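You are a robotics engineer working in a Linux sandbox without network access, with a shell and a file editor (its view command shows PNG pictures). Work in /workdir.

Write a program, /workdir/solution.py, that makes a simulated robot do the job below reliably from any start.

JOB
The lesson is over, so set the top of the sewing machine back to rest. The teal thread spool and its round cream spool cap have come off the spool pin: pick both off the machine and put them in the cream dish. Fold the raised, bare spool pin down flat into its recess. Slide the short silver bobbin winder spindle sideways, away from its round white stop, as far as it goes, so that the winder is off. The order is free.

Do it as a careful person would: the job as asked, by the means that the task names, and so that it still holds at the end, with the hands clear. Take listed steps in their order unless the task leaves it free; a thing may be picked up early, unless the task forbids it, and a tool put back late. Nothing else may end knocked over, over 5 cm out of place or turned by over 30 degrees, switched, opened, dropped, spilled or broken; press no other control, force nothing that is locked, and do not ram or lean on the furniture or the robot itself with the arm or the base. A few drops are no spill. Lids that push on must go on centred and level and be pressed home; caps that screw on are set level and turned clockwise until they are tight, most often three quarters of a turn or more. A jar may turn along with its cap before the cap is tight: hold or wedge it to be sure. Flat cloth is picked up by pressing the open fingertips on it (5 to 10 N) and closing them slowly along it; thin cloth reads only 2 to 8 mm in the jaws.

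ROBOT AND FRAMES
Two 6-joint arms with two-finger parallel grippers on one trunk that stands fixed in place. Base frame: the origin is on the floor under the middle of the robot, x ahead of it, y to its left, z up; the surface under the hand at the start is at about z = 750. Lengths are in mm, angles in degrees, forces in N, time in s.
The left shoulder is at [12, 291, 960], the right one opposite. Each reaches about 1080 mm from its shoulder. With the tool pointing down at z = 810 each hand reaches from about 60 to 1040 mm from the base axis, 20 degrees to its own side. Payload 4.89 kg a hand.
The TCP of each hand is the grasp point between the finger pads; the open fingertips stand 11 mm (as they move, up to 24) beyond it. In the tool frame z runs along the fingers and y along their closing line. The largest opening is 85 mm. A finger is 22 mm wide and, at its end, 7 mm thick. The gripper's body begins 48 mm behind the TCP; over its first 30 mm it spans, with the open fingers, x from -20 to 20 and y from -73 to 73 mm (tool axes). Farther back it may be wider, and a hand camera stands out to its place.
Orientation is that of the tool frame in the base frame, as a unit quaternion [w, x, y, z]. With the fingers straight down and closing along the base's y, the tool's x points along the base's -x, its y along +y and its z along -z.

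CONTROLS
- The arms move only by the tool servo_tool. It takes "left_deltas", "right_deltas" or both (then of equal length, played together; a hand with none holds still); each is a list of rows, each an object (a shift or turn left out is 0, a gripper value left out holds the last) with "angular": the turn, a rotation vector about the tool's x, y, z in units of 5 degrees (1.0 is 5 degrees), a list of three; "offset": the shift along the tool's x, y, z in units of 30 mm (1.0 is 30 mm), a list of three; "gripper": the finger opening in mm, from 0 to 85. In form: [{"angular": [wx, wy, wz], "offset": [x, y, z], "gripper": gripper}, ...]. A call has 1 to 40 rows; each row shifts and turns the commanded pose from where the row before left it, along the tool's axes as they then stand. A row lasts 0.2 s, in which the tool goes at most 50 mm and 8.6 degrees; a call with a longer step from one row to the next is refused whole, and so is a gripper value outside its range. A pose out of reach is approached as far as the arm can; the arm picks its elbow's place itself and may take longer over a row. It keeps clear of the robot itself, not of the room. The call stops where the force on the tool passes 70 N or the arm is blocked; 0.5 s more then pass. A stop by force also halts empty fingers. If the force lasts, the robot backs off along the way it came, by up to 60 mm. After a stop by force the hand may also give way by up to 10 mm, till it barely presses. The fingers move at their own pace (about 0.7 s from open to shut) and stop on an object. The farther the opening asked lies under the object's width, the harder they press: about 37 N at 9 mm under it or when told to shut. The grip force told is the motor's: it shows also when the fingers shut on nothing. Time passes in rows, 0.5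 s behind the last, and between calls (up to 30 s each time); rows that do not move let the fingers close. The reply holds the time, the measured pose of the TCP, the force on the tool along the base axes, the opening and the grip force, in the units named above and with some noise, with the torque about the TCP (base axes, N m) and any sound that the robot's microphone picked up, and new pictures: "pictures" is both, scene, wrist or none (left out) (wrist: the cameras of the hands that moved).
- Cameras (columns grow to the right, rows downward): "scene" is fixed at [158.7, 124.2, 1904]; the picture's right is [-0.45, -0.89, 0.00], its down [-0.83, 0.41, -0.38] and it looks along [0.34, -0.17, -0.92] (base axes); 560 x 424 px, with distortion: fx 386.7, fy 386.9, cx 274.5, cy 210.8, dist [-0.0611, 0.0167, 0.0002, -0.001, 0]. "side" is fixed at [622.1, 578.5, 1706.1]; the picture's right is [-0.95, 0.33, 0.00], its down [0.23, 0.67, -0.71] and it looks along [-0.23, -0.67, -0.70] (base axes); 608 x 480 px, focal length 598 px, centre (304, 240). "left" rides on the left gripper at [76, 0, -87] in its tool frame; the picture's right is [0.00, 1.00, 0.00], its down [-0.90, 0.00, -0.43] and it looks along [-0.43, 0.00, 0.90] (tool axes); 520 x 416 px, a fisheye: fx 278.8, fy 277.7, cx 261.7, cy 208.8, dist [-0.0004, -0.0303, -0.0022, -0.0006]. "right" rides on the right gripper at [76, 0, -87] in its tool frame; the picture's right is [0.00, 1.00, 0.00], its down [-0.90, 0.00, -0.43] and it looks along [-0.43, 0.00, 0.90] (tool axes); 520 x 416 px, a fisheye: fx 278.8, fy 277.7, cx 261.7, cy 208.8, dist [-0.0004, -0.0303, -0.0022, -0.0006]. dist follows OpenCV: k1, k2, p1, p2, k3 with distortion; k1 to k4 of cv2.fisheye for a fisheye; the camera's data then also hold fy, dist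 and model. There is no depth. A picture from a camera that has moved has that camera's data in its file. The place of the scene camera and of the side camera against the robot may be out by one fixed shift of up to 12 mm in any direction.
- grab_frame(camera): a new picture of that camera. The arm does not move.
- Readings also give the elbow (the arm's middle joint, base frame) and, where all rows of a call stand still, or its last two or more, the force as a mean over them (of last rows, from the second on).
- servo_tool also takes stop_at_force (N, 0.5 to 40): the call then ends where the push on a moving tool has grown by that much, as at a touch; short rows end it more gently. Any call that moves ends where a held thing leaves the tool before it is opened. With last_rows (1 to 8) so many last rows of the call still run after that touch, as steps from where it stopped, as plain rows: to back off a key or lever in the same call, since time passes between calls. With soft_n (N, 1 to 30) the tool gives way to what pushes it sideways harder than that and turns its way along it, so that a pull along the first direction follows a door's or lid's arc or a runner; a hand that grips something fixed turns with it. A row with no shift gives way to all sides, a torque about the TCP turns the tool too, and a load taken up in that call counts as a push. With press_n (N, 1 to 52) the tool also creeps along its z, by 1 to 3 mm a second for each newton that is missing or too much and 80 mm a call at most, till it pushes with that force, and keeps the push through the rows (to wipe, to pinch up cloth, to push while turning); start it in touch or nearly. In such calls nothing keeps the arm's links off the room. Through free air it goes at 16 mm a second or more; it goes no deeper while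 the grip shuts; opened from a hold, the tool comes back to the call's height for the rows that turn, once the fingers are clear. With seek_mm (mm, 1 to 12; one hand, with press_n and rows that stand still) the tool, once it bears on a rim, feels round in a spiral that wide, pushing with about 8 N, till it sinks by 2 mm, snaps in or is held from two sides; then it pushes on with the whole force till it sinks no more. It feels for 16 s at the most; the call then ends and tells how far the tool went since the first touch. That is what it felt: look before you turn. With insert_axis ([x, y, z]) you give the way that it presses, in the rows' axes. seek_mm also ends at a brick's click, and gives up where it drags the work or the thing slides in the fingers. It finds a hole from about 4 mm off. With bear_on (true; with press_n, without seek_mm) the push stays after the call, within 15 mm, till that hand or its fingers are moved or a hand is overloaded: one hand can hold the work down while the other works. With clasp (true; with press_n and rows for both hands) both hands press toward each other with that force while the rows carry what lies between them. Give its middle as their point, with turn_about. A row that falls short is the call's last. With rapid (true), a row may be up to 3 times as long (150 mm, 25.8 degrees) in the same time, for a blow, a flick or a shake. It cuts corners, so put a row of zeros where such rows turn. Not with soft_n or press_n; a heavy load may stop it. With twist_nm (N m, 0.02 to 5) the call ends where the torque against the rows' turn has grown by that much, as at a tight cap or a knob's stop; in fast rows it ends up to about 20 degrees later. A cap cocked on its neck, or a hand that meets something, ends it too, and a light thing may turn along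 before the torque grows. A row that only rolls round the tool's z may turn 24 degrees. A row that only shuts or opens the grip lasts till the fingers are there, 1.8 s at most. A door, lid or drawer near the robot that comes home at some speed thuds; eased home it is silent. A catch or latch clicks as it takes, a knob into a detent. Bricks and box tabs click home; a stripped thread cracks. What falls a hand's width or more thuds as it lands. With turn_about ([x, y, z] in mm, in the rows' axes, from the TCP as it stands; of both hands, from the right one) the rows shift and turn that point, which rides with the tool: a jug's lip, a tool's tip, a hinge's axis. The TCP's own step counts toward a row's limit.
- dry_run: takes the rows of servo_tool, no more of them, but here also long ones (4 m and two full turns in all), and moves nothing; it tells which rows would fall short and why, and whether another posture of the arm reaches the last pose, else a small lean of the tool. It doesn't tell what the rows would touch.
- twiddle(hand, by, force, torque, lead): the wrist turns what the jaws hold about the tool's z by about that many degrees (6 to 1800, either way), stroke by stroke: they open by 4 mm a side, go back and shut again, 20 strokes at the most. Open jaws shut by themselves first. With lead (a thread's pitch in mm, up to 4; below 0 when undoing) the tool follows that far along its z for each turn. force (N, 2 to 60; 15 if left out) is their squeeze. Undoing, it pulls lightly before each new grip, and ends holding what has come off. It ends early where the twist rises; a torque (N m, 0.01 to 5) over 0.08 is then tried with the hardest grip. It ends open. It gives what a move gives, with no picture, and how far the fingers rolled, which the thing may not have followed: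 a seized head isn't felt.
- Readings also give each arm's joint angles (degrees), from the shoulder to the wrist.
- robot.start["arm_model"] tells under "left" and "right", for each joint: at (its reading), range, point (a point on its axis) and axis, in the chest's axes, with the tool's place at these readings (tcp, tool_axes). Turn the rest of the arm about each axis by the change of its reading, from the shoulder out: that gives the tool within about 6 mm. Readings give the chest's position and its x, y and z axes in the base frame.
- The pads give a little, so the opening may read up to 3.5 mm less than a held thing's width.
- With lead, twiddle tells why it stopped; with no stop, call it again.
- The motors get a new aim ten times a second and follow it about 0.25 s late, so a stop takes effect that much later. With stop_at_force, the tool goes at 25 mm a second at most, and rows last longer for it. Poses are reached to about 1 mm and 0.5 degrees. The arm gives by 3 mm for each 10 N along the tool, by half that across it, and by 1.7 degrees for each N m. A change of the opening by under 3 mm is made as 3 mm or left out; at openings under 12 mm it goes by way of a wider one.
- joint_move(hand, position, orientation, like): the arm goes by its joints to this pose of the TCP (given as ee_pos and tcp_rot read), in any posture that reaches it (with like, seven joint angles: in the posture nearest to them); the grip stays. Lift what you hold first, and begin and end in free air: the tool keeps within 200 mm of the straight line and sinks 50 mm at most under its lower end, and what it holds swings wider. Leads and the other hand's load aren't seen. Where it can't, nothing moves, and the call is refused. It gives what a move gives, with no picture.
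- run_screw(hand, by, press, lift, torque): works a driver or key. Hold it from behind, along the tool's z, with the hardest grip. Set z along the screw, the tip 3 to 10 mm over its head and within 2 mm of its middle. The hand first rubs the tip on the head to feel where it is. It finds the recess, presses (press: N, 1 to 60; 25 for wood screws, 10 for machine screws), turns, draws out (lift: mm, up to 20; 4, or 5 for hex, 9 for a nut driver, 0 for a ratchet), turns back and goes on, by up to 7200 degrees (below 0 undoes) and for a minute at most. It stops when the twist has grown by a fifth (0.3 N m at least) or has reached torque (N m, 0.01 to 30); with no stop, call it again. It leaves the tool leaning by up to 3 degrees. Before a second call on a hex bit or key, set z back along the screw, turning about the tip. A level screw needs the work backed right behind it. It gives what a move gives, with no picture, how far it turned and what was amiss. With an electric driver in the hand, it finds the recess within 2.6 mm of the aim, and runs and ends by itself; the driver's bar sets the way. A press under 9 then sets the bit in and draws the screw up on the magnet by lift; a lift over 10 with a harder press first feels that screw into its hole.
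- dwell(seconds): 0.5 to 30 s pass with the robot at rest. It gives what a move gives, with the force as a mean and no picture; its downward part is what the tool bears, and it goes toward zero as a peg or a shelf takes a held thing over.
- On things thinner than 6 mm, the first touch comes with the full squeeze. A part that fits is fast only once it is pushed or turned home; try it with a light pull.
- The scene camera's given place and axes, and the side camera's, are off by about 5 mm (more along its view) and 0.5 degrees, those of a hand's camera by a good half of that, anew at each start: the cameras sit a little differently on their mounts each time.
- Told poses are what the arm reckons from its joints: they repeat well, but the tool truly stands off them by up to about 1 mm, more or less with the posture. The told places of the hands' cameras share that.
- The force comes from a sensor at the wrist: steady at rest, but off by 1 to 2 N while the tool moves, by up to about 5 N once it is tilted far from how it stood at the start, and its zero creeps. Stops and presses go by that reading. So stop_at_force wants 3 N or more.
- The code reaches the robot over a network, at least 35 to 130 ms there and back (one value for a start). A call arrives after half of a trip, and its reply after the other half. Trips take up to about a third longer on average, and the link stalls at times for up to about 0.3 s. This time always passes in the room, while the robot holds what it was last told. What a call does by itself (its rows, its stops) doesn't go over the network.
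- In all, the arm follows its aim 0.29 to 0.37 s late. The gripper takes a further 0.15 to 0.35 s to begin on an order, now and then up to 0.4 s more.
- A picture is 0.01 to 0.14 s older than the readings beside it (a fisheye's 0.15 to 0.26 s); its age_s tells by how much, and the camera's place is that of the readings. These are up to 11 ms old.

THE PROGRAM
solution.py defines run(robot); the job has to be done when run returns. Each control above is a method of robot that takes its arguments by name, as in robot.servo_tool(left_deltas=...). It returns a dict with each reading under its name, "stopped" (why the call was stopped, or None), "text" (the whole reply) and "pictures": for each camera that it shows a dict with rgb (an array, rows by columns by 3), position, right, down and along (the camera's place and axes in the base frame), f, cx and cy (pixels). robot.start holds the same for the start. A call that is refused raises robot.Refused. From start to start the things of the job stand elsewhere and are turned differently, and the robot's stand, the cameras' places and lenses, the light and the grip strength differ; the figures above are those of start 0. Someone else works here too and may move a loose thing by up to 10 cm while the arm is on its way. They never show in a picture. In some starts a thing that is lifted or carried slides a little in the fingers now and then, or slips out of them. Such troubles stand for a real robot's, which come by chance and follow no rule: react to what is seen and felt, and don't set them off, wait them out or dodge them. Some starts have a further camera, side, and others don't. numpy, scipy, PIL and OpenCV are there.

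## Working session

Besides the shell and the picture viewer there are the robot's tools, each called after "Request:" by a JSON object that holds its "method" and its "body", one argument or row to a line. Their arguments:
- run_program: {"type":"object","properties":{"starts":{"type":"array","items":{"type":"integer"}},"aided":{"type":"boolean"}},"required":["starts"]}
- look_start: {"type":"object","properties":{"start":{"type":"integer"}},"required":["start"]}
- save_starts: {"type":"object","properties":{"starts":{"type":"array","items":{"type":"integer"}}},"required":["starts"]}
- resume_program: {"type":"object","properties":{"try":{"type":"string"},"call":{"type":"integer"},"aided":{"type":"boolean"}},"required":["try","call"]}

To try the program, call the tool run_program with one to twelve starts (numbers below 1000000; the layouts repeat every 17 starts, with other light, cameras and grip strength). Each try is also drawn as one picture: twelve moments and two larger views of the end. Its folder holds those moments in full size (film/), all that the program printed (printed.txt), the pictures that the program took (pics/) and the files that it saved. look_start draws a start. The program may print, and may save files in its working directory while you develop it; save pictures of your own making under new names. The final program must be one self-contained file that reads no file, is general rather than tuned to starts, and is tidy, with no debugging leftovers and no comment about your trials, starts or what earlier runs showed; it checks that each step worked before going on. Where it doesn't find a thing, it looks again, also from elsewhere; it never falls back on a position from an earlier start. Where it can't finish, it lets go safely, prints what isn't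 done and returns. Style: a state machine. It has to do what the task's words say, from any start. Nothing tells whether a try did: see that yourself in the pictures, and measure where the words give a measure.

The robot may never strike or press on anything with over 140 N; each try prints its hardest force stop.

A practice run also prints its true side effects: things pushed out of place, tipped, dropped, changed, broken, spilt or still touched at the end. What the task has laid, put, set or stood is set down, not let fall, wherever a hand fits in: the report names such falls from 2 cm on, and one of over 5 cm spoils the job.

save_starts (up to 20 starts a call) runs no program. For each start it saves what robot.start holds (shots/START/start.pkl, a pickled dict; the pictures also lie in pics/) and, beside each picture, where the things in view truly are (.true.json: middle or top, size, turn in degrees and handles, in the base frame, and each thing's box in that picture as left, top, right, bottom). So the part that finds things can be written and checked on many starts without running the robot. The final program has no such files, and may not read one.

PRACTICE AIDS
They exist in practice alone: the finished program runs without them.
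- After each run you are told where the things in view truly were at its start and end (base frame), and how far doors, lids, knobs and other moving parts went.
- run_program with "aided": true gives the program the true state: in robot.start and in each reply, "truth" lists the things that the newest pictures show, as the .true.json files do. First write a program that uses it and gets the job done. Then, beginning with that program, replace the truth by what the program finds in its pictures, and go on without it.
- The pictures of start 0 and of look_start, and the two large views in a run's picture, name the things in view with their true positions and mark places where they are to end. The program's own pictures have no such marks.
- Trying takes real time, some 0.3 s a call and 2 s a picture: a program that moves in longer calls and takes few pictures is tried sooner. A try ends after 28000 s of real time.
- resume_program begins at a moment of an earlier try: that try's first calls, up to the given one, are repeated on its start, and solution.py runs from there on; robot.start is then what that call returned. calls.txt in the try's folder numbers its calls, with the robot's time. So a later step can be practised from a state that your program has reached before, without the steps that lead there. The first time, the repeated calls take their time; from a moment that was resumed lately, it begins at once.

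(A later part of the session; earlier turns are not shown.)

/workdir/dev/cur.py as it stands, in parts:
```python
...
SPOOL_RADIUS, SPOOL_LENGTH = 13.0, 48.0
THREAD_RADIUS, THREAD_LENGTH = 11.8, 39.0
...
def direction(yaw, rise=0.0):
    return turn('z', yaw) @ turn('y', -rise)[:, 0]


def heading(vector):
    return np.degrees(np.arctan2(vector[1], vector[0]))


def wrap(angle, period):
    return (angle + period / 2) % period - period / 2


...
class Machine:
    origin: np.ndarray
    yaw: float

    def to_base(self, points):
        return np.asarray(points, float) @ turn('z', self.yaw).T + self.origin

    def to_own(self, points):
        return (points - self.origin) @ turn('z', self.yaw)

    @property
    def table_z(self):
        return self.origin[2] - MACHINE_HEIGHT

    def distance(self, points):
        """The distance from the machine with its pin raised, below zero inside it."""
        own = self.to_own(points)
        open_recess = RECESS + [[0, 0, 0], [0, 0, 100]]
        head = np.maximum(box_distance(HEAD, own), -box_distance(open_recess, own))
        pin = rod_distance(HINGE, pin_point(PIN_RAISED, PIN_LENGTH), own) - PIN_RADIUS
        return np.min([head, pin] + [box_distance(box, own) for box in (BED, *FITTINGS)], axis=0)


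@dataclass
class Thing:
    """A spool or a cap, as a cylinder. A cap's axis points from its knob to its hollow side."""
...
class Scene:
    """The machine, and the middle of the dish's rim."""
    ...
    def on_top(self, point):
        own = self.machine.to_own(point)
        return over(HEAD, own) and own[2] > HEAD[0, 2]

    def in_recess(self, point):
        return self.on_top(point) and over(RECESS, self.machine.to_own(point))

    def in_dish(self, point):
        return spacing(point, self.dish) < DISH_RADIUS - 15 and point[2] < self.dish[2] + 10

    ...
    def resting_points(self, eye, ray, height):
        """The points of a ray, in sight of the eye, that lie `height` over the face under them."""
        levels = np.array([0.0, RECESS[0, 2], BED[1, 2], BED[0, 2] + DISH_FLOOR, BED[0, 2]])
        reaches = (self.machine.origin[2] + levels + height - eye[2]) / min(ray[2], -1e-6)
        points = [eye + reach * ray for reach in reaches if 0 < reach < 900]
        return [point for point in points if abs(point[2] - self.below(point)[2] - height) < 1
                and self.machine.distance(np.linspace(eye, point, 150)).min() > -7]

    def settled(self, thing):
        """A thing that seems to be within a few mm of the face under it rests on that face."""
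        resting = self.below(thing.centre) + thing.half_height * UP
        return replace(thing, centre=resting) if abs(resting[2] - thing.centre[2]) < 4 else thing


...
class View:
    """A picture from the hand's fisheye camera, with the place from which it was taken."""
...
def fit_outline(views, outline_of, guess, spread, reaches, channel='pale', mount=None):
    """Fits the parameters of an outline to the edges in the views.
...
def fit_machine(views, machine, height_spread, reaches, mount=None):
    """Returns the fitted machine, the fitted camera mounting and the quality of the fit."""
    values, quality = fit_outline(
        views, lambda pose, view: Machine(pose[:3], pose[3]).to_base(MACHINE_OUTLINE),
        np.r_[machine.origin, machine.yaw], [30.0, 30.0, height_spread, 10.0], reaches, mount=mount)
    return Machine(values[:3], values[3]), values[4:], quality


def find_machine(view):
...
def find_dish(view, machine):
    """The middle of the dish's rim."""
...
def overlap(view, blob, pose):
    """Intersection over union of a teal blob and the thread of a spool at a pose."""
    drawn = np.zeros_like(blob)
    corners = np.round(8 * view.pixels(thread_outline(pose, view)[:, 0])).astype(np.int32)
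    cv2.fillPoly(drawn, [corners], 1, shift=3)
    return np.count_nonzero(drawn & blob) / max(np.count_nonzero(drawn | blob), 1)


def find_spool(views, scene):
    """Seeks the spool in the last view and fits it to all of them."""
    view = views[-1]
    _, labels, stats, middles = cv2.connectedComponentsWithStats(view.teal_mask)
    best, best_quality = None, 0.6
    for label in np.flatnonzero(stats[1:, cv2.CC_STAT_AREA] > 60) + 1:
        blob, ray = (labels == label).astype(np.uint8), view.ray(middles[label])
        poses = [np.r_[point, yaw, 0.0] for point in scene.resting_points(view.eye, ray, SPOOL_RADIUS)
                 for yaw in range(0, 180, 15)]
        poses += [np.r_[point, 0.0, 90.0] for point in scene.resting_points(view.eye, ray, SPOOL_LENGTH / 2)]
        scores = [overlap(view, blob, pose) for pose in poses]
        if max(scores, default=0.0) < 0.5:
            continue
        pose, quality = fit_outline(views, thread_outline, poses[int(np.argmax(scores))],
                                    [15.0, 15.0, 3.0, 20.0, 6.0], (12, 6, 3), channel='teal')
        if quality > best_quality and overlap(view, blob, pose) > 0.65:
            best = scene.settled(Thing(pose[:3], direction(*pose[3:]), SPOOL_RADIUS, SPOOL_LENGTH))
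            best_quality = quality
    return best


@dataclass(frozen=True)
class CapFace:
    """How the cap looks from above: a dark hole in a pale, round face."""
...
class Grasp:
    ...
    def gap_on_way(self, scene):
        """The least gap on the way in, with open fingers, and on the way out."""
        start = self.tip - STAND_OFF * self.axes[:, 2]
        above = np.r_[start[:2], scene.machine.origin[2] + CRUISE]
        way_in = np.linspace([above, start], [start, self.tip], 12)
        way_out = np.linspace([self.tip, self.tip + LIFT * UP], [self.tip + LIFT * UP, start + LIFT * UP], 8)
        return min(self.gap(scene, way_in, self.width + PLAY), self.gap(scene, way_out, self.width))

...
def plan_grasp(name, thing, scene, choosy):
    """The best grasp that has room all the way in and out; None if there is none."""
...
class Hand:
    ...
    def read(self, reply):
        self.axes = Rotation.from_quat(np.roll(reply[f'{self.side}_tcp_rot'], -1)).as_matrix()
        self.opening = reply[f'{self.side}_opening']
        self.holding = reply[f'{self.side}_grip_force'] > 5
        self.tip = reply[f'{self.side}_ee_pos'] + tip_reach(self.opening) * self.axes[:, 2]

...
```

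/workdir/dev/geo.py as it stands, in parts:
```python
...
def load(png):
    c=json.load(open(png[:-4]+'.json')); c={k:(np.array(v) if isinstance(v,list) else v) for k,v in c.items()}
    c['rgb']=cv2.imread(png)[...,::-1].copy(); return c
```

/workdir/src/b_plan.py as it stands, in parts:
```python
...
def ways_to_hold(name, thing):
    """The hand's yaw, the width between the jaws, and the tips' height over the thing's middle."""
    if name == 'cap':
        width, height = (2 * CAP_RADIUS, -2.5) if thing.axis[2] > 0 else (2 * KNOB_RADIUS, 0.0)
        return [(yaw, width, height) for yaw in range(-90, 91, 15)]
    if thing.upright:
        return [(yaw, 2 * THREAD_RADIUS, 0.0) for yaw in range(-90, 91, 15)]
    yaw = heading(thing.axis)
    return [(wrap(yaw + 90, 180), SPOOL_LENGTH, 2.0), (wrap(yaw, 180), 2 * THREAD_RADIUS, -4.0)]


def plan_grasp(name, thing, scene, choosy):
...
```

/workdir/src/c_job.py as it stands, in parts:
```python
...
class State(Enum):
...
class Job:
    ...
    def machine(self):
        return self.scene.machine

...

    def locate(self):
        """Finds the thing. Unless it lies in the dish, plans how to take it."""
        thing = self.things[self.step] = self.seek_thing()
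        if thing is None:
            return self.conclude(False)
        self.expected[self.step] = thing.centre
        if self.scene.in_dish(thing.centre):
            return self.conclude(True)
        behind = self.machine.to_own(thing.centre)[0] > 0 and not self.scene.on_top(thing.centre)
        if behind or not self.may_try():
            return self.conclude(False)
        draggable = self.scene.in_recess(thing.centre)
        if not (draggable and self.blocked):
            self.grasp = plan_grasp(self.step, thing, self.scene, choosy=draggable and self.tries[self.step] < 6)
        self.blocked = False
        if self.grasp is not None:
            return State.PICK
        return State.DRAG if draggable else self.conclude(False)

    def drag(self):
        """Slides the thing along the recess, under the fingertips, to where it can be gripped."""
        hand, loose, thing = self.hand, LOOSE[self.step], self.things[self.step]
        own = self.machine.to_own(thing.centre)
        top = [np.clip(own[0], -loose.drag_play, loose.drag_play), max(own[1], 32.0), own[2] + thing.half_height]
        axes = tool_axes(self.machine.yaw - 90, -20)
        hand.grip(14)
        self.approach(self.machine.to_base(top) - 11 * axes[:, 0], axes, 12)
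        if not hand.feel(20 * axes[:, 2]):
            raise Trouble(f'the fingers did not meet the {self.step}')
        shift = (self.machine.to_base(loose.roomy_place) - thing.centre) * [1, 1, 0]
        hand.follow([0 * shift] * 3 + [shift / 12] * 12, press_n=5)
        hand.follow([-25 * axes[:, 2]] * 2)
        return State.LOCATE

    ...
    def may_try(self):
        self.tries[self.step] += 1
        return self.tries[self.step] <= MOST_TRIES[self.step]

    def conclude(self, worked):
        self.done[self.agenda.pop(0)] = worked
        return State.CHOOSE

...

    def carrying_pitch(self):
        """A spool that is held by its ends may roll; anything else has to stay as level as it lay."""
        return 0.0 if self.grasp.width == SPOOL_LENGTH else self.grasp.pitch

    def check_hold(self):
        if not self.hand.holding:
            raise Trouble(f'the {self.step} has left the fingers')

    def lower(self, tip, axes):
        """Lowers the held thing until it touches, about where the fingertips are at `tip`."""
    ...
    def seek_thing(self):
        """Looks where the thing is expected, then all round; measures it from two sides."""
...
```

View /workdir/dev/m590685.png

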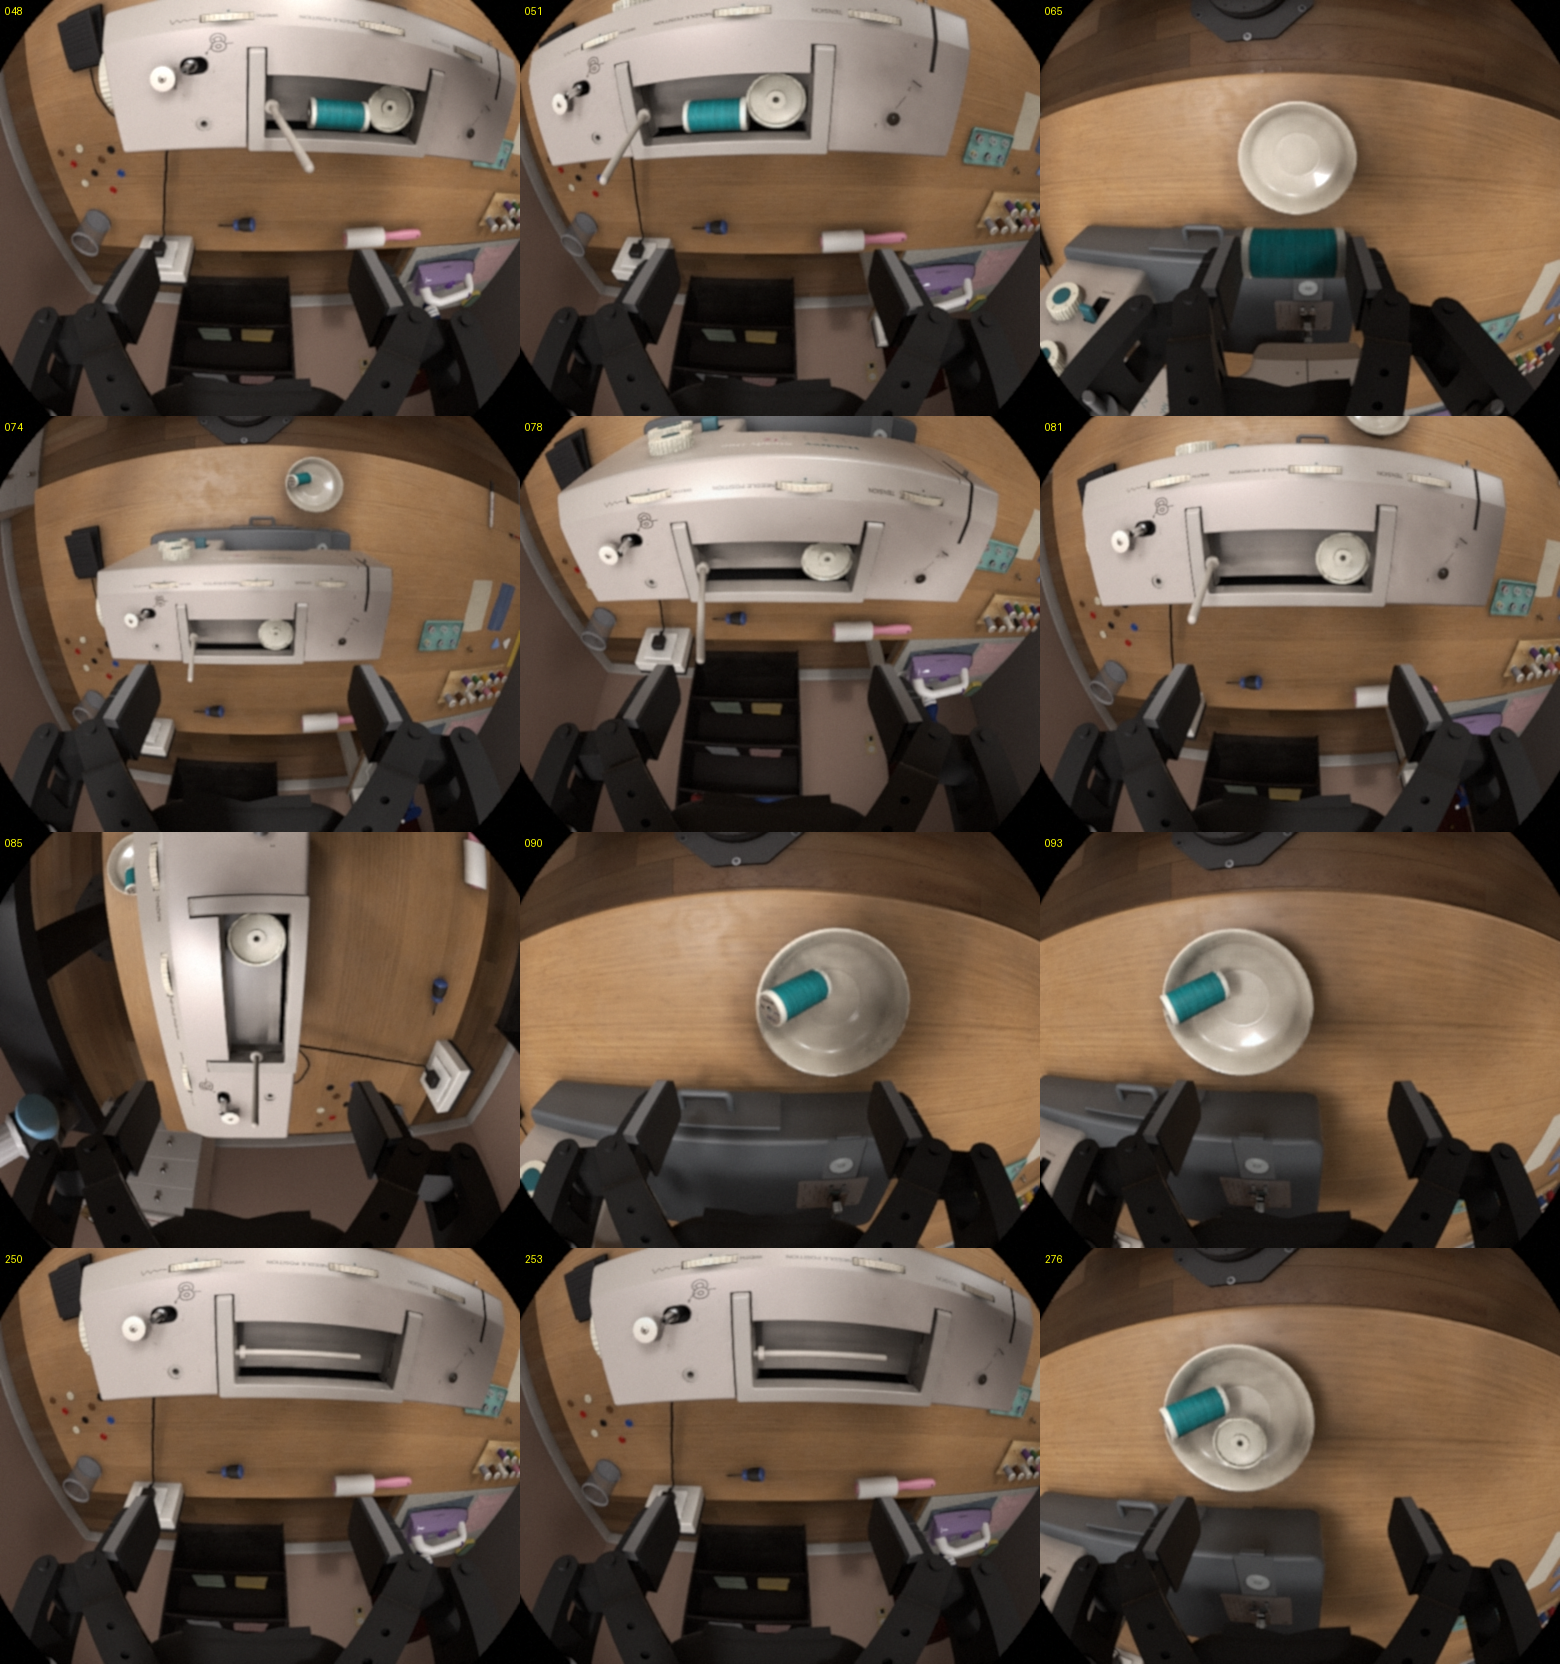

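```bash
cd /workdir; cat mk.sh; cat dev/wrap.py; cat dev/inj.py; cat dev/sum.py; cat dev/t20.py; ls dev runs | head -150; cat runs/024_start590685/pics/090_left.json
```

```text
#!/bin/bash
cd /workdir
cat src/a_vision.py src/b_plan.py src/c_job.py > dev/cur.py
if [ "$1" = final ]; then cp dev/cur.py solution.py; else cat dev/cur.py dev/wrap.py $1 > solution.py; fi
python -c "import ast;ast.parse(open('solution.py').read())" && wc -l solution.py


# ---- dev wrapper
import pickle as _pk
_LOG=[]; _MSG=[]; _K={}
np.set_printoptions(precision=1,suppress=True,linewidth=200)
class _Spy:
    def __init__(s,r): s._r=r; s.start=r.start; s.Refused=r.Refused; s.last=r.start; s.n=0
    def _see(s,x):
        s.n+=1
        for t in x.get('truth',[]) or []: _K[t['name']]=t
        return x
    def servo_tool(s,**k):
        x=s._see(s._r.servo_tool(**k)); s.last=x
        j=_J[0]
        if 'left_deltas' in k and j.machine is not None:
            tip=np.array(x['left_ee_pos'])+Rotation.from_quat(np.roll(x['left_tcp_rot'],-1)).as_matrix()[:,2]*tip_reach(x['left_opening'])
            _MSG.append('      c%d n%d %s own %s F %s open %.1f gf %.0f %s'%(s.n,len(k['left_deltas']),k.get('stop_at_force','-'),j.machine.to_own(tip),np.array(x['left_contact_force']),x['left_opening'],x['left_grip_force'],(x['stopped'] or '').replace('the force on the tool changed by as much as was asked','FORCE').replace('(left hand)','')[:160]))
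        return x
    def grab_frame(s,**k):
        x=s._see(s._r.grab_frame(**k)); j=_J[0]
        p=dict(x['pictures']['left']); _LOG.append((_S[0],p,dict(_K),[t['name'] for t in x.get('truth',[]) or []],j.hand.opening,j.scene.machine,j.scene.dish,j.mount)); _MSG.append('      pic %d'%(len(_LOG)-1))
        return x
_J=[None]; _S=['']
def _trace(name):
    f=getattr(Job,name)
    def g(self,*a,**k):
        _S[0]=name; _MSG.append('%s %s t=%.0f call %d'%(name.upper(),self.agenda[:1],self.robot.last['time'],self.robot.n))
        r=f(self,*a,**k)
        if name=='survey': _MSG.append('  # machine %s %.2f mount %s dish %s'%(self.machine.origin,self.machine.yaw,self.mount,self.scene.dish))
        return r
    setattr(Job,name,g)
for _s in State:
    if _s is not State.END: _trace(_s.name.lower())
def _spy(name,fmt):
    f=globals()[name]
    def g(*a,**k):
        r=f(*a,**k); _MSG.append('  # %s %s'%(name,fmt(r,*a,*k.values()))); return r
    globals()[name]=g
_spy('pin_angle',lambda r,*a:r); _spy('winder_gap',lambda r,*a:r)
_spy('plan_grasp',lambda g,n,t,sc,l:(g and (round(g.yaw),g.pitch,g.width,str(sc.machine.to_own(g.tip)),round(float(g.gap_on_way(sc)),1))))
_st=Job.seek_thing
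def _seek(self):
    t=_st(self); n={'spool':'thread spool','cap':'spool cap'}[self.step]
    _MSG.append('  # found %s'%(t and 'own %s from dish %s head %.0f rise %.2f err %s'%(self.machine.to_own(t.centre),t.centre-self.scene.dish,heading(t.axis),t.axis[2],t.centre-_K[n]['centre'] if n in _K else '')))
    return t
Job.seek_thing=_seek
def run(robot):
    spy=_Spy(robot); _J[0]=job=Job(spy)
    try:
        if '_inject' in globals(): _inject(job)
        job.run()
    finally:
        _pk.dump([l[:5]+((l[5].origin,l[5].yaw) if l[5] else None,)+l[6:] for l in _LOG],open('log.pkl','wb')); open('msg.txt','w').write('\n'.join(_MSG)+'\n')

# dish y -> (thing, move after grip, fraction)
_SC={108:('spool',1,1.0),-48:('spool',2,0.35),-52:('spool',2,1.0),179:('spool',3,0.8),216:('cap',1,1.0),140:('cap',2,0.4),43:('cap',2,1.0),94:('cap',3,0.75),
     -86:('spool',4,0.05),83:('cap',4,0.05),-20:('cap',3,0.35),191:('spool',3,0.25),-56:('spool',2,0.6),-2:('cap',2,0.2),-7:('cap',3,0.9),112:('spool',3,0.6),-24:('cap',3,0.6)}
def _inject(job):
    y=[t for t in job.robot.start['truth'] if t['name']=='button dish'][0]['centre'][1]
    what,nth,frac=_SC[min(_SC,key=lambda k:abs(k-y))]; print('inject',what,nth,frac)
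    move=Hand.move; st={'n':0}
    def mv(self,tip,axes=None,step=40.0):
        if self is job.hand and job.grasp is not None and self.holding and job.step==what and abs(self.opening-job.grasp.width)<4:
            st['n']+=1
            if st['n']==nth:
                move(self,self.tip+frac*(tip-self.tip),None,step); w=job.grasp.width
                _MSG.append('  ! drop at %s'%job.machine.to_own(self.tip)); self.grip(w+12); self.grip(w-PINCH)
                raise Trouble('injected slip')
        return move(self,tip,axes,step)
    Hand.move=mv
import sys,glob,re
for d in sorted(glob.glob('/workdir/runs/%s_*'%sys.argv[1]),key=lambda s:int(s.split('start')[1])):
    L=open(d+'/msg.txt').read().split('\n'); out=[]
    for l in L:
        if re.match('(DRAG|PICK|PLACE|FOLD|SLIDE|RECOVER|SURVEY|SET_A)',l): out.append(l.split()[0])
        m=re.match(r'  # found own \[(.*?)\] from dish \[(.*?)\] head (\S+) rise (\S+) err ?(.*)',l)
        if m:
            o=[float(x) for x in m[1].split()]; e=[float(x) for x in m[2].split()]
            out.append('(%.0f,%.0f,%.0f)'%tuple(o) if abs(e[0])+abs(e[1])>70 else 'd(%.0f,%.0f,%.0f)'%tuple(e))
        elif l.startswith('  # found'): out.append('NONE')
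        if l.startswith('  !'): out.append(l.strip())
        m=re.match(r'  # (pin_angle|winder_gap) (\S+)',l)
        if m: out.append(m[1][0]+'='+m[2][:4])
        m=re.match(r'  # machine (.*) mount',l)
        if m: out.append(m[1].replace('  ',' '))
    print(d.split('/')[-1],' '.join(out))
# cap detector over all logged pictures: true and false finds of both faces
import pickle,glob,sys,numpy as np
sys.path.insert(0,'dev')
from cur import *
from multiprocessing import Pool
np.set_printoptions(precision=1,suppress=True,linewidth=200)
def one(f):
    out=[]
    for i,e in enumerate(pickle.load(open(f,'rb'))):
        if len(e)<8: return out
        st,p,tr,names,op,m,dish,mount=e
        if m is None or dish is None or st not in('locate','place','inspect'): continue
        sc=Scene(Machine(np.array(m[0]),m[1]),dish); v=View(p,op,mount)
        h=spot_cap(v,sc,KNOB_UP)
        t=tr.get('spool cap')
        if h is not None or (t and t['tilt']<90 and 'spool cap' in names):
            out.append((f,i,st,None if h is None else sc.machine.to_own(h),None if h is None else round(float(cap_likeness(v,h,KNOB_UP)),1),t and t['tilt'],t and h is not None and h-t['centre']))
    return out
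if __name__=='__main__':
    fs=sorted(f for a in sys.argv[1:] for f in glob.glob('runs/%s_*/log.pkl'%a))
    for o in Pool().map(one,fs):
        for r in o: print(*r)
dev:
ba.py
cal.pkl
cal2.pkl
cur.py
data.py
e1.py
e10.py
e11.py
e12.py
e2.py
e3.py
e4.py
e5.py
e6.py
e7.py
e8.py
e9.py
geo.py
hd.py
ik.py
inj.py
lib.py
m590685.png
m_left_0.png
m_left_1.png
m_right_0.png
m_right_1.png
m_scene_0.png
m_scene_1.png
m_side_0.png
m_side_1.png
mont.py
proto_aided.py
q0.npy
show.sh
spots.pkl
sum.py
t1.py
t10.py
t11.py
t12.py
t13.py
t14.py
t2.py
t20.py
t3.py
t4.py
t5.py
t6.py
t7.py
t8.py
t9.py
truth.py
v.png
v2.png
vis0.py
wrap.py

runs:
002_start0
003_start0
004_start0
005_start0
006_start0
007_start0
008_start0
009_start0
010_start0
011_start0
012_start1
012_start2
012_start3
013_start4
013_start5
013_start6
013_start7
013_start8
013_start9
014_start10
014_start11
014_start12
014_start13
014_start14
014_start15
014_start16
014_start17
015_start1
016_start1
017_start18
017_start19
017_start20
017_start25
017_start27
017_start29
018_start37
018_start44
018_start46
019_start0
019_start1
019_start2
019_start3
019_start4
019_start5
019_start6
019_start7
020_start10
020_start11
020_start12
020_start3
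020_start5
020_start7
020_start8
020_start9
021_start101
021_start15873
021_start2345
021_start260001
021_start31416
021_start4242
021_start500123
021_start640
021_start77777
021_start8642
021_start913
021_start999001
022_start123456
022_start4242
022_start51001
022_start7003
023_start284754
023_start399612
023_start694145
023_start726599
023_start769418
023_start824490
023_start826599
023_start886105
023_start937708
024_start277639
024_start32476
024_start518925
024_start57952
024_start590685
024_start723210
024_start864682
024_start936420
{"position": [408.4, 135.3, 973.8], "right": [-0.0038, 1.0, 0.0049], "down": [0.9011, 0.0013, 0.4336], "along": [0.4335, 0.006, -0.9011], "f": 278.8, "cx": 261.7, "cy": 208.8, "fy": 277.7, "dist": [-0.0004, -0.0303, -0.0022, -0.0006], "model": "fisheye", "age_s": 0.184}
```

```bash
cd /workdir; cp -r src src_v1; python - <<'EOF'
import re
p='src/a_vision.py'; s=open(p).read()
s=s.replace('''    @property
    def upright(self):
        return abs(self.axis[2]) > 0.7

    @property
    def half_height(self):
        return self.length / 2 if self.upright else self.radius
''','''    @property
    def upright(self):
        return abs(self.axis[2]) > 0.93

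    @property
    def leaning(self):
        return abs(self.axis[2]) > 0.27 and not self.upright

    @property
    def half_height(self):
        if self.leaning:
            return self.length / 2 * abs(self.axis[2]) + self.radius * np.linalg.norm(self.axis[:2])
        return self.length / 2 if self.upright else self.radius
''')
old=s[s.index('def find_spool(views, scene):'):s.index('@dataclass(frozen=True)\nclass CapFace')]
new='''def spool_at(pose):
    return Thing(pose[:3], direction(*pose[3:]), SPOOL_RADIUS, SPOOL_LENGTH)


def match_spool(views, scene, attitudes):
    """Seeks the spool in the last view, at these pairs of yaw and rise, and fits it to all the views."""
    view = views[-1]
    _, labels, stats, middles = cv2.connectedComponentsWithStats(view.teal_mask)
    best, best_quality = None, 0.6
    for label in np.flatnonzero(stats[1:, cv2.CC_STAT_AREA] > 60) + 1:
        blob, ray = (labels == label).astype(np.uint8), view.ray(middles[label])
        poses = [np.r_[point, yaw, rise] for rise, yaws in attitudes.items()
                 for point in scene.resting_points(view.eye, ray, spool_at([0, 0, 0, 0, rise]).half_height)
                 for yaw in yaws]
        scores = [overlap(view, blob, pose) for pose in poses]
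        if max(scores, default=0.0) < 0.5:
            continue
        pose, quality = fit_outline(views, thread_outline, poses[int(np.argmax(scores))],
                                    [15.0, 15.0, 3.0, 20.0, 6.0], (12, 6, 3), channel='teal')
        if quality > best_quality and overlap(view, blob, pose) > 0.65:
            best, best_quality = scene.settled(spool_at(pose)), quality
    return best


def find_spool(views, scene):
    """Takes the spool to lie or stand on a face; failing that, to lean on something."""
    resting = {0.0: range(0, 180, 15), 90.0: [0]}
    leaning = dict.fromkeys((20.0, 35.0, 50.0), range(0, 360, 15))
    return match_spool(views, scene, resting) or match_spool(views, scene, leaning)


'''
s=s.replace(old,new); open(p,'w').write(s)
EOF
cat src/a_vision.py src/b_plan.py src/c_job.py > dev/cur.py
cat > dev/t21.py <<'EOF'
import sys,json,numpy as np,time
sys.path.insert(0,'dev')
from cur import *
from PIL import Image
np.set_printoptions(precision=2,suppress=True,linewidth=200)
d='runs/024_start590685/pics/'
def V(k,m=np.zeros(6)):
    p=json.load(open(d+k+'_left.json')); p['rgb']=np.array(Image.open(d+k+'_left.png').convert('RGB')); return View(p,85,m)
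vs=[V(k) for k in('074','078','081','085')]
m=find_machine(vs[0]); m,mount,q=fit_machine(vs,m,6.0,(14,9,5),np.zeros(6)); m.origin[2]=1044.5; m,mount,q=fit_machine(vs,m,0.2,(5,3,3),mount)
sc=Scene(m,find_dish(V('090',mount),m)); print(m,mount,sc.dish)
for ks in(['090'],['093'],['090','093'],['093','090'],['272'],['276'],['272','276'],['074']):
    t0=time.time(); v=[V(k,mount) for k in ks]
    t=find_spool(v,sc); print(ks,t and (t.centre,t.axis,t.leaning,round(t.half_height,1),sc.in_dish(t.centre)),round(time.time()-t0,2))
t=find_spool([V('090',mount),V('093',mount)],sc)
g=plan_grasp('spool',t,sc,False); print(g, g and g.gap_on_way(sc))
EOF
python dev/t21.py
```

```text
Machine(origin=array([ 678.79,   -9.95, 1044.55]), yaw=np.float64(0.17542462015138363)) [ 4.97  2.67  5.64  0.06 -0.01 -0.14] [476.34 180.19 783.96]
['090'] (array([468.5 , 152.21, 781.55]), array([ 0.25, -0.77,  0.58]), True, np.float64(24.5), np.True_) 0.11
['093'] (array([467.97, 151.56, 781.99]), array([ 0.24, -0.76,  0.61]), True, np.float64(24.9), np.True_) 0.15
['090', '093'] (array([467.89, 151.68, 781.93]), array([ 0.24, -0.76,  0.61]), True, np.float64(24.9), np.True_) 0.2
['093', '090'] (array([467.91, 151.73, 781.83]), array([ 0.24, -0.76,  0.6 ]), True, np.float64(24.8), np.True_) 0.2
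['272'] (array([467.38, 151.27, 781.91]), array([ 0.2 , -0.77,  0.6 ]), True, np.float64(24.9), np.True_) 0.13
['276'] (array([467.72, 150.13, 780.78]), array([ 0.23, -0.82,  0.53]), True, np.float64(23.7), np.True_) 0.14
['272', '276'] (array([466.99, 150.81, 782.11]), array([ 0.19, -0.76,  0.62]), True, np.float64(25.1), np.True_) 0.2
['074'] None 0.06
Grasp(tip=array([466.69, 155.5 , 777.93]), yaw=np.float64(-72.61090993047334), pitch=-30, width=23.6, thing=Thing(centre=array([467.89, 151.68, 781.93]), axis=array([ 0.24, -0.76,  0.61]), radius=13.0, length=48.0)) 3.666344634144062
```

```bash
cd /workdir; python - <<'EOF'
p='src/c_job.py'; s=open(p).read()
old=s[s.index('    def locate(self):'):s.index('    def drag(self):')]
new='''    def locate(self):
        """Finds the thing. Unless it lies flat in the dish, plans how to take it."""
        thing = self.things[self.step] = self.seek_thing()
        if thing is None:
            return self.conclude(False)
        self.expected[self.step] = thing.centre
        in_dish = self.scene.in_dish(thing.centre)
        behind = self.machine.to_own(thing.centre)[0] > 0 and not self.scene.on_top(thing.centre)
        if (in_dish and not thing.leaning) or behind or not self.may_try():
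            return self.conclude(in_dish)
        draggable = self.scene.in_recess(thing.centre)
        if not (draggable and self.blocked):
            self.grasp = plan_grasp(self.step, thing, self.scene, choosy=draggable and self.tries[self.step] < 6)
        self.blocked = False
        if self.grasp is not None:
            return State.PICK
        return State.DRAG if draggable else self.conclude(in_dish)

'''
s=s.replace(old,new)
old=s[s.index('    def carrying_pitch(self):'):s.index('    def check_hold(self):')]
new='''    def carrying_pitch(self):
        """A spool that is held by its ends may roll; anything else is carried level."""
        grasp = self.grasp
        if grasp.width == SPOOL_LENGTH:
            return 0.0
        slope = grasp.thing.axis[2] / (grasp.thing.axis @ direction(grasp.yaw)) if grasp.thing.leaning else 0.0
        return max(grasp.pitch + np.degrees(np.arctan(slope)), -45.0)

'''
s=s.replace(old,new); open(p,'w').write(s)
p='src/b_plan.py'; s=open(p).read()
s=s.replace('''    yaw = heading(thing.axis)
    return [(wrap(yaw + 90, 180), SPOOL_LENGTH, 2.0), (wrap(yaw, 180), 2 * THREAD_RADIUS, -4.0)]
''','''    yaw = heading(thing.axis)
    by_ends, by_thread = (wrap(yaw + 90, 180), SPOOL_LENGTH, 2.0), (wrap(yaw, 180), 2 * THREAD_RADIUS, -4.0)
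    return [by_thread] if thing.leaning else [by_ends, by_thread]
''')
open(p,'w').write(s)
EOF
./mk.sh
```

```text
1183 solution.py
```

Request:
{"method": "resume_program", "body": {
  "try": "024_start590685",
  "call": 55
}}

```text
start 590685: the program ran to its end; ended at 360 s after 164 calls; force stops 0; side effects: spool teal was dropped, not set down; thread spool was let fall 9 cm into its place; picture: runs/025_start590685/film.png
truly, at the start (base frame, mm): spool cap middle [678.0, 79.0, 1025.0], turned 90.0 degrees; button dish middle [477.0, 179.0, 767.0], turned 77.0 degrees; thread spool middle [676.0, 21.0, 1031.0], turned 180.0 degrees; spool pin middle [678.0, -5.0, 1080.0], turned to 80.0 degrees (shut 0.0, open 80.0); thread tension dial middle [608.0, 155.0, 1020.0], turned to 41.1 degrees (shut 0.0, open 110.0); winder spindle middle [644.0, -69.0, 1054.0], turned to 0.0 degrees (shut 0.0, open 360.0); needle position dial middle [608.0, 68.0, 1020.0], turned to 24.0 degrees (shut 0.0, open 48.0); stitch width dial middle [609.0, -42.0, 1020.0], turned to -0.0 degrees (shut 0.0, open 88.0); stitch length dial middle [581.0, -40.0, 984.0], turned to 100.0 degrees (shut 0.0, open 200.0)
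truly, at the end (base frame, mm): spool cap middle [499.0, 187.0, 764.0], turned 100.0 degrees; button dish middle [477.0, 180.0, 767.0], turned 77.0 degrees; thread spool middle [463.0, 181.0, 769.0], turned 1.0 degrees; spool pin middle [678.0, 27.0, 1042.0], turned to -0.0 degrees (shut 0.0, open 80.0); bobbin winder middle [644.0, -62.0, 1045.0], slid to 0.0 (shut 0.0, open 7.0); needle position dial middle [609.0, 68.0, 1020.0], turned to 24.0 degrees (shut 0.0, open 48.0); winder spindle middle [644.0, -62.0, 1054.0], turned to 2.4 degrees (shut 0.0, open 360.0); stitch width dial middle [609.0, -43.0, 1020.0], turned to -0.0 degrees (shut 0.0, open 88.0); thread tension dial middle [608.0, 155.0, 1020.0], turned to 41.1 degrees (shut 0.0, open 110.0); carrying handle middle [691.0, 58.0, 1040.0], turned to -0.0 degrees (shut 0.0, open 90.0); thread take-up lever middle [591.0, 201.0, 1022.0], slid to 0.2 (shut 0.0, open 34.0); stitch length dial middle [581.0, -40.0, 984.0], turned to 100.0 degrees (shut 0.0, open 200.0); reverse lever middle [582.0, -23.0, 910.0], slid to -0.0 (shut 0.0, open 20.0); handwheel middle [655.0, -153.0, 987.0], turned to 0.0 degrees (shut 0.0, open 360.0); stitch selector dial middle [581.0, -71.0, 904.0], turned to 60.0 degrees (shut 0.0, open 180.0); sewing machine middle [650.0, 50.0, 902.0], turned -90.0 degrees
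truly, parts that move: spool pin turns from 0 (shut) to 80 (open) degrees: 80 at the start, -0 to 80 on the way, -0 at the end; thread tension dial turns from 0 (shut) to 110 (open) degrees: 41.1 at the start, 41.1 to 41.1 on the way, 41.1 at the end; winder spindle turns from 0 (shut) to 360 (open) degrees: 0 at the start, 0 to 2.4 on the way, 2.4 at the end; needle position dial turns from 0 (shut) to 48 (open) degrees: 24 at the start, 24 to 24 on the way, 24 at the end; stitch width dial turns from 0 (shut) to 88 (open) degrees: -0 at the start, -0 to -0 on the way, -0 at the end; stitch length dial turns from 0 (shut) to 200 (open) degrees: 100 at the start, 100 to 100 on the way, 100 at the end; carrying handle turns from 0 (shut) to 90 (open) degrees: -0 at the start, -0 to -0 on the way, -0 at the end; handwheel turns from 0 (shut) to 360 (open) degrees: -0 at the start, -0 to -0 on the way, 0 at the end
All done.
```

```bash
cd /workdir; diff -r src_v1 src | head -150; python dev/sum.py 025; grep -n -A32 '^LOCATE' runs/025_start590685/msg.txt | head -70
```

```text
diff -r src_v1/a_vision.py src/a_vision.py
144c144,148
<         return abs(self.axis[2]) > 0.7
---
>         return abs(self.axis[2]) > 0.93
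> 
>     @property
>     def leaning(self):
>         return abs(self.axis[2]) > 0.27 and not self.upright
147a152,153
>         if self.leaning:
>             return self.length / 2 * abs(self.axis[2]) + self.radius * np.linalg.norm(self.axis[:2])
415,416c421,426
< def find_spool(views, scene):
<     """Seeks the spool in the last view and fits it to all of them."""
---
> def spool_at(pose):
>     return Thing(pose[:3], direction(*pose[3:]), SPOOL_RADIUS, SPOOL_LENGTH)
> 
> 
> def match_spool(views, scene, attitudes):
>     """Seeks the spool in the last view, at these pairs of yaw and rise, and fits it to all the views."""
422,424c432,434
<         poses = [np.r_[point, yaw, 0.0] for point in scene.resting_points(view.eye, ray, SPOOL_RADIUS)
<                  for yaw in range(0, 180, 15)]
<         poses += [np.r_[point, 0.0, 90.0] for point in scene.resting_points(view.eye, ray, SPOOL_LENGTH / 2)]
---
>         poses = [np.r_[point, yaw, rise] for rise, yaws in attitudes.items()
>                  for point in scene.resting_points(view.eye, ray, spool_at([0, 0, 0, 0, rise]).half_height)
>                  for yaw in yaws]
431,432c441
<             best = scene.settled(Thing(pose[:3], direction(*pose[3:]), SPOOL_RADIUS, SPOOL_LENGTH))
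<             best_quality = quality
---
>             best, best_quality = scene.settled(spool_at(pose)), quality
433a443,449
> 
> 
> def find_spool(views, scene):
>     """Takes the spool to lie or stand on a face; failing that, to lean on something."""
>     resting = {0.0: range(0, 180, 15), 90.0: [0]}
>     leaning = dict.fromkeys((20.0, 35.0, 50.0), range(0, 360, 15))
>     return match_spool(views, scene, resting) or match_spool(views, scene, leaning)
diff -r src_v1/b_plan.py src/b_plan.py
74c74,75
<     return [(wrap(yaw + 90, 180), SPOOL_LENGTH, 2.0), (wrap(yaw, 180), 2 * THREAD_RADIUS, -4.0)]
---
>     by_ends, by_thread = (wrap(yaw + 90, 180), SPOOL_LENGTH, 2.0), (wrap(yaw, 180), 2 * THREAD_RADIUS, -4.0)
>     return [by_thread] if thing.leaning else [by_ends, by_thread]
diff -r src_v1/c_job.py src/c_job.py
192c192
<         """Finds the thing. Unless it lies in the dish, plans how to take it."""
---
>         """Finds the thing. Unless it lies flat in the dish, plans how to take it."""
197,198c197
<         if self.scene.in_dish(thing.centre):
<             return self.conclude(True)
---
>         in_dish = self.scene.in_dish(thing.centre)
200,201c199,200
<         if behind or not self.may_try():
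<             return self.conclude(False)
---
>         if (in_dish and not thing.leaning) or behind or not self.may_try():
>             return self.conclude(in_dish)
208c207
<         return State.DRAG if draggable else self.conclude(False)
---
>         return State.DRAG if draggable else self.conclude(in_dish)
374,375c373,378
<         """A spool that is held by its ends may roll; anything else has to stay as level as it lay."""
<         return 0.0 if self.grasp.width == SPOOL_LENGTH else self.grasp.pitch
---
>         """A spool that is held by its ends may roll; anything else is carried level."""
>         grasp = self.grasp
>         if grasp.width == SPOOL_LENGTH:
>             return 0.0
>         slope = grasp.thing.axis[2] / (grasp.thing.axis @ direction(grasp.yaw)) if grasp.thing.leaning else 0.0
>         return max(grasp.pitch + np.degrees(np.arctan(slope)), -45.0)
025_start590685 SURVEY [ 678.3 -10.4 1044.3] 0.25 d(-7,-28,-14) (1,103,-20) DRAG (0,74,-20) PICK PLACE d(20,6,-20) p=None FOLD p=-1.3 w=8.0 SLIDE w=0.75 d(-8,-29,-2) PICK PLACE d(-13,1,-14) d(23,6,-20) p=-1.0 w=1.75
20:LOCATE ['spool'] t=119 call 18
21-      c19 n2 - own [-44.2  60.8 115. ] F [ 0.3 -0.1 -0.5] open 0.0 gf 29 
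22-      c20 n2 - own [ 27.4  15.1 114.7] F [ 0.5  0.2 -1. ] open 0.0 gf 28 
23-      c21 n1 - own [ 23.9  15.1 128. ] F [-0.1  0.7 -0.8] open 84.9 gf 0 
24-      c22 n1 - own [ 23.9  15.1 128. ] F [ 0.   0.3 -0.7] open 84.9 gf 0 
25-      pic 4
26-      c24 n3 - own [ 27.4 106.1 115.4] F [ 0.2 -0.2 -0.9] open 84.9 gf 0 
27-      c25 n1 - own [ 27.3 105.8 115.3] F [ 0.2  0.  -0.8] open 84.9 gf 0 
28-      pic 5
29-      c27 n6 - own [-190.6  144.4  114.9] F [ 0.1  0.2 -0.5] open 84.9 gf 0 
30-      c28 n7 - own [-192.   144.2 -139.8] F [0.  0.4 0.2] open 84.9 gf 0 
31-      c29 n1 - own [-192.   144.2 -139.7] F [-0.2  0.   0.3] open 84.9 gf 0 
32-      pic 6
33-      c31 n2 - own [-199.3  207.8 -143.1] F [ 0.5 -0.1 -0.5] open 84.9 gf 0 
34-      c32 n1 - own [-199.3  207.8 -143.3] F [ 0.4 -0.6 -0.4] open 84.9 gf 0 
35-      pic 7
36-  # found own [-208.7  163.5 -274.5] from dish [ -6.9 -28.4 -14.3] head 113 rise -0.21 err 
37-CHOOSE ['cap'] t=136 call 33
38:LOCATE ['cap'] t=136 call 33
39-      c34 n7 - own [-200.3  209.4  115.4] F [ 0.2  0.2 -0.5] open 84.9 gf 0 
40-      c35 n1 - own [-199.3  207.3  115.1] F [-0.4  0.3 -0.7] open 84.9 gf 0 
41-      c36 n8 - own [ 27.8  15.2 114.8] F [ 0.3  0.1 -0.7] open 84.9 gf 0 
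42-      c37 n1 - own [ 27.7  15.2 115.2] F [ 0.   0.2 -0.8] open 84.9 gf 0 
43-      pic 8
44-      c39 n4 - own [ 28.5 149.6 114.5] F [ 0.5  0.2 -0.7] open 84.9 gf 0 
45-      c40 n1 - own [ 28.6 149.4 114.6] F [ 0.5  0.1 -1. ] open 84.9 gf 0 
46-      pic 9
47-  # found own [  1.1 103.  -20. ] from dish [203.1 -88.  240.2] head 0 rise 1.00 err 
48-  # plan_grasp None
49-DRAG ['cap'] t=146 call 41
50-      c42 n1 - own [ 32.3 149.4 101.1] F [ 0.6  0.  -1. ] open 13.6 gf 0 
51-      c43 n12 - own [  0.5 130.3  93.6] F [ 0.3 -0.1 -1.3] open 14.0 gf 0 
52-      c44 n4 - own [ 0.7 96.6  2. ] F [ 0.5  0.1 -0.9] open 14.0 gf 0 
53-      c45 n11 3.0 own [ 1.  92.8 -9.9] F [ 0.7 -0.2 -0.2] open 14.0 gf 0 stopped in row 9 : FORCE; the commanded pose now lies on the row's line, as far along as the tool got
54-      c46 n15 - own [ -0.2  63.9 -10. ] F [0.6 2.6 3.2] open 14.0 gf 0 
55-      c47 n2 - own [ 0.2 79.8 36. ] F [ 0.4 -0.5 -1.2] open 14.0 gf 0 
56:LOCATE ['cap'] t=162 call 47
57-      c48 n12 - own [ 27.9  57.6 114.3] F [ 0.4  0.5 -1.1] open 14.0 gf 0 
58-      c49 n1 - own [ 24.1  57.7 128.1] F [-0.3  0.5 -1.2] open 85.1 gf 0 
59-      c50 n1 - own [ 24.1  57.7 128.1] F [ 0.3  0.2 -1. ] open 85.1 gf 0 
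60-      pic 10
61-      c52 n2 - own [ 28.1 119.1 114.9] F [ 0.7 -0.4 -1.2] open 85.1 gf 0 
62-      c53 n1 - own [ 28.2 119.1 114.9] F [ 0.7  0.  -0.9] open 85.1 gf 0 
63-      pic 11
64-  # found own [  0.1  74.  -20. ] from dish [ 202.3 -117.   240.2] head 0 rise 1.00 err 
65-  # plan_grasp (0, -20, 43.0, '[  0.1  74.  -22.5]', 3.5)
66-PICK ['cap'] t=171 call 54
67-      c55 n1 - own [ 30.8 119.1 105.4] F [ 0.4  0.1 -1. ] open 53.1 gf 0 
68-      c56 n3 - own [-37.8  74.   81.3] F [ 1.   0.3 -0.6] open 53.1 gf 0 
69-      c57 n4 - own [-7.7 73.4  0.7] F [ 0.6  0.1 -0.8] open 53.1 gf 0 
70-      c58 n13 3.0 own [  0.5  75.4 -22.5] F [ 0.4  0.6 -0.6] open 53.1 gf 0 
71-      c59 n1 - own [  1.1  75.  -22.8] F [1.  0.5 1.3] open 42.8 gf 23 
72-      c60 n3 - own [ 0.7 75.   3.9] F [ 0.5 -0.1 -1.5] open 42.8 gf 23 
73-      c61 n6 - own [-36.   75.4 106.8] F [ 0.7  0.6 -1.5] open 42.8 gf 23 
74-CARRY ['cap'] t=186 call 61
75-      c62 n8 - own [-201.3  190.6 -107. ] F [ 1.2  0.2 -1. ] open 42.8 gf 22 
76-      c63 n1 - own [-201.5  190.6 -107.2] F [ 0.8  0.  -1.3] open 42.8 gf 23 
77-      pic 12
78-PLACE ['cap'] t=189 call 64
79-      c65 n3 - own [-202.   191.  -215.5] F [ 0.7  0.3 -1.2] open 42.8 gf 22 
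80-      c66 n1 - own [-201.8  190.9 -215.5] F [ 0.6  0.1 -1.3] open 42.8 gf 22 
81-      pic 13
82-      c68 n3 - own [-180.2  197.7 -215.3] F [ 0.1  0.6 -0.6] open 42.8 gf 22 
83-      c69 n1 - own [-181.2  198.3 -248.3] F [ 0.3  0.6 -0.9] open 42.8 gf 22 
84-      c70 n39 3.0 own [-181.   198.4 -283.9] F [0.7 0.1 0.3] open 42.8 gf 22 stopped in row 27 : FORCE; the commanded pose now lies on the row's line, as far along as the tool got
85-      c71 n1 - own [-181.4  198.3 -282.8] F [ 0.4  0.2 -0.4] open 49.7 gf 0 
86-      c72 n5 - own [-181.6  197.9 -202.8] F [ 0.4  0.6 -1.8] open 49.7 gf 0 
87:LOCATE ['cap'] t=204 call 72
88-      c73 n4 - own [-174.5  153.8 -162.3] F [-0.1  0.3 -0.6] open 49.7 gf 0 
89-      c74 n1 - own [-174.6  153.9 -151.7] F [-0.1  0.4 -0.8] open 85.1 gf 0 
```

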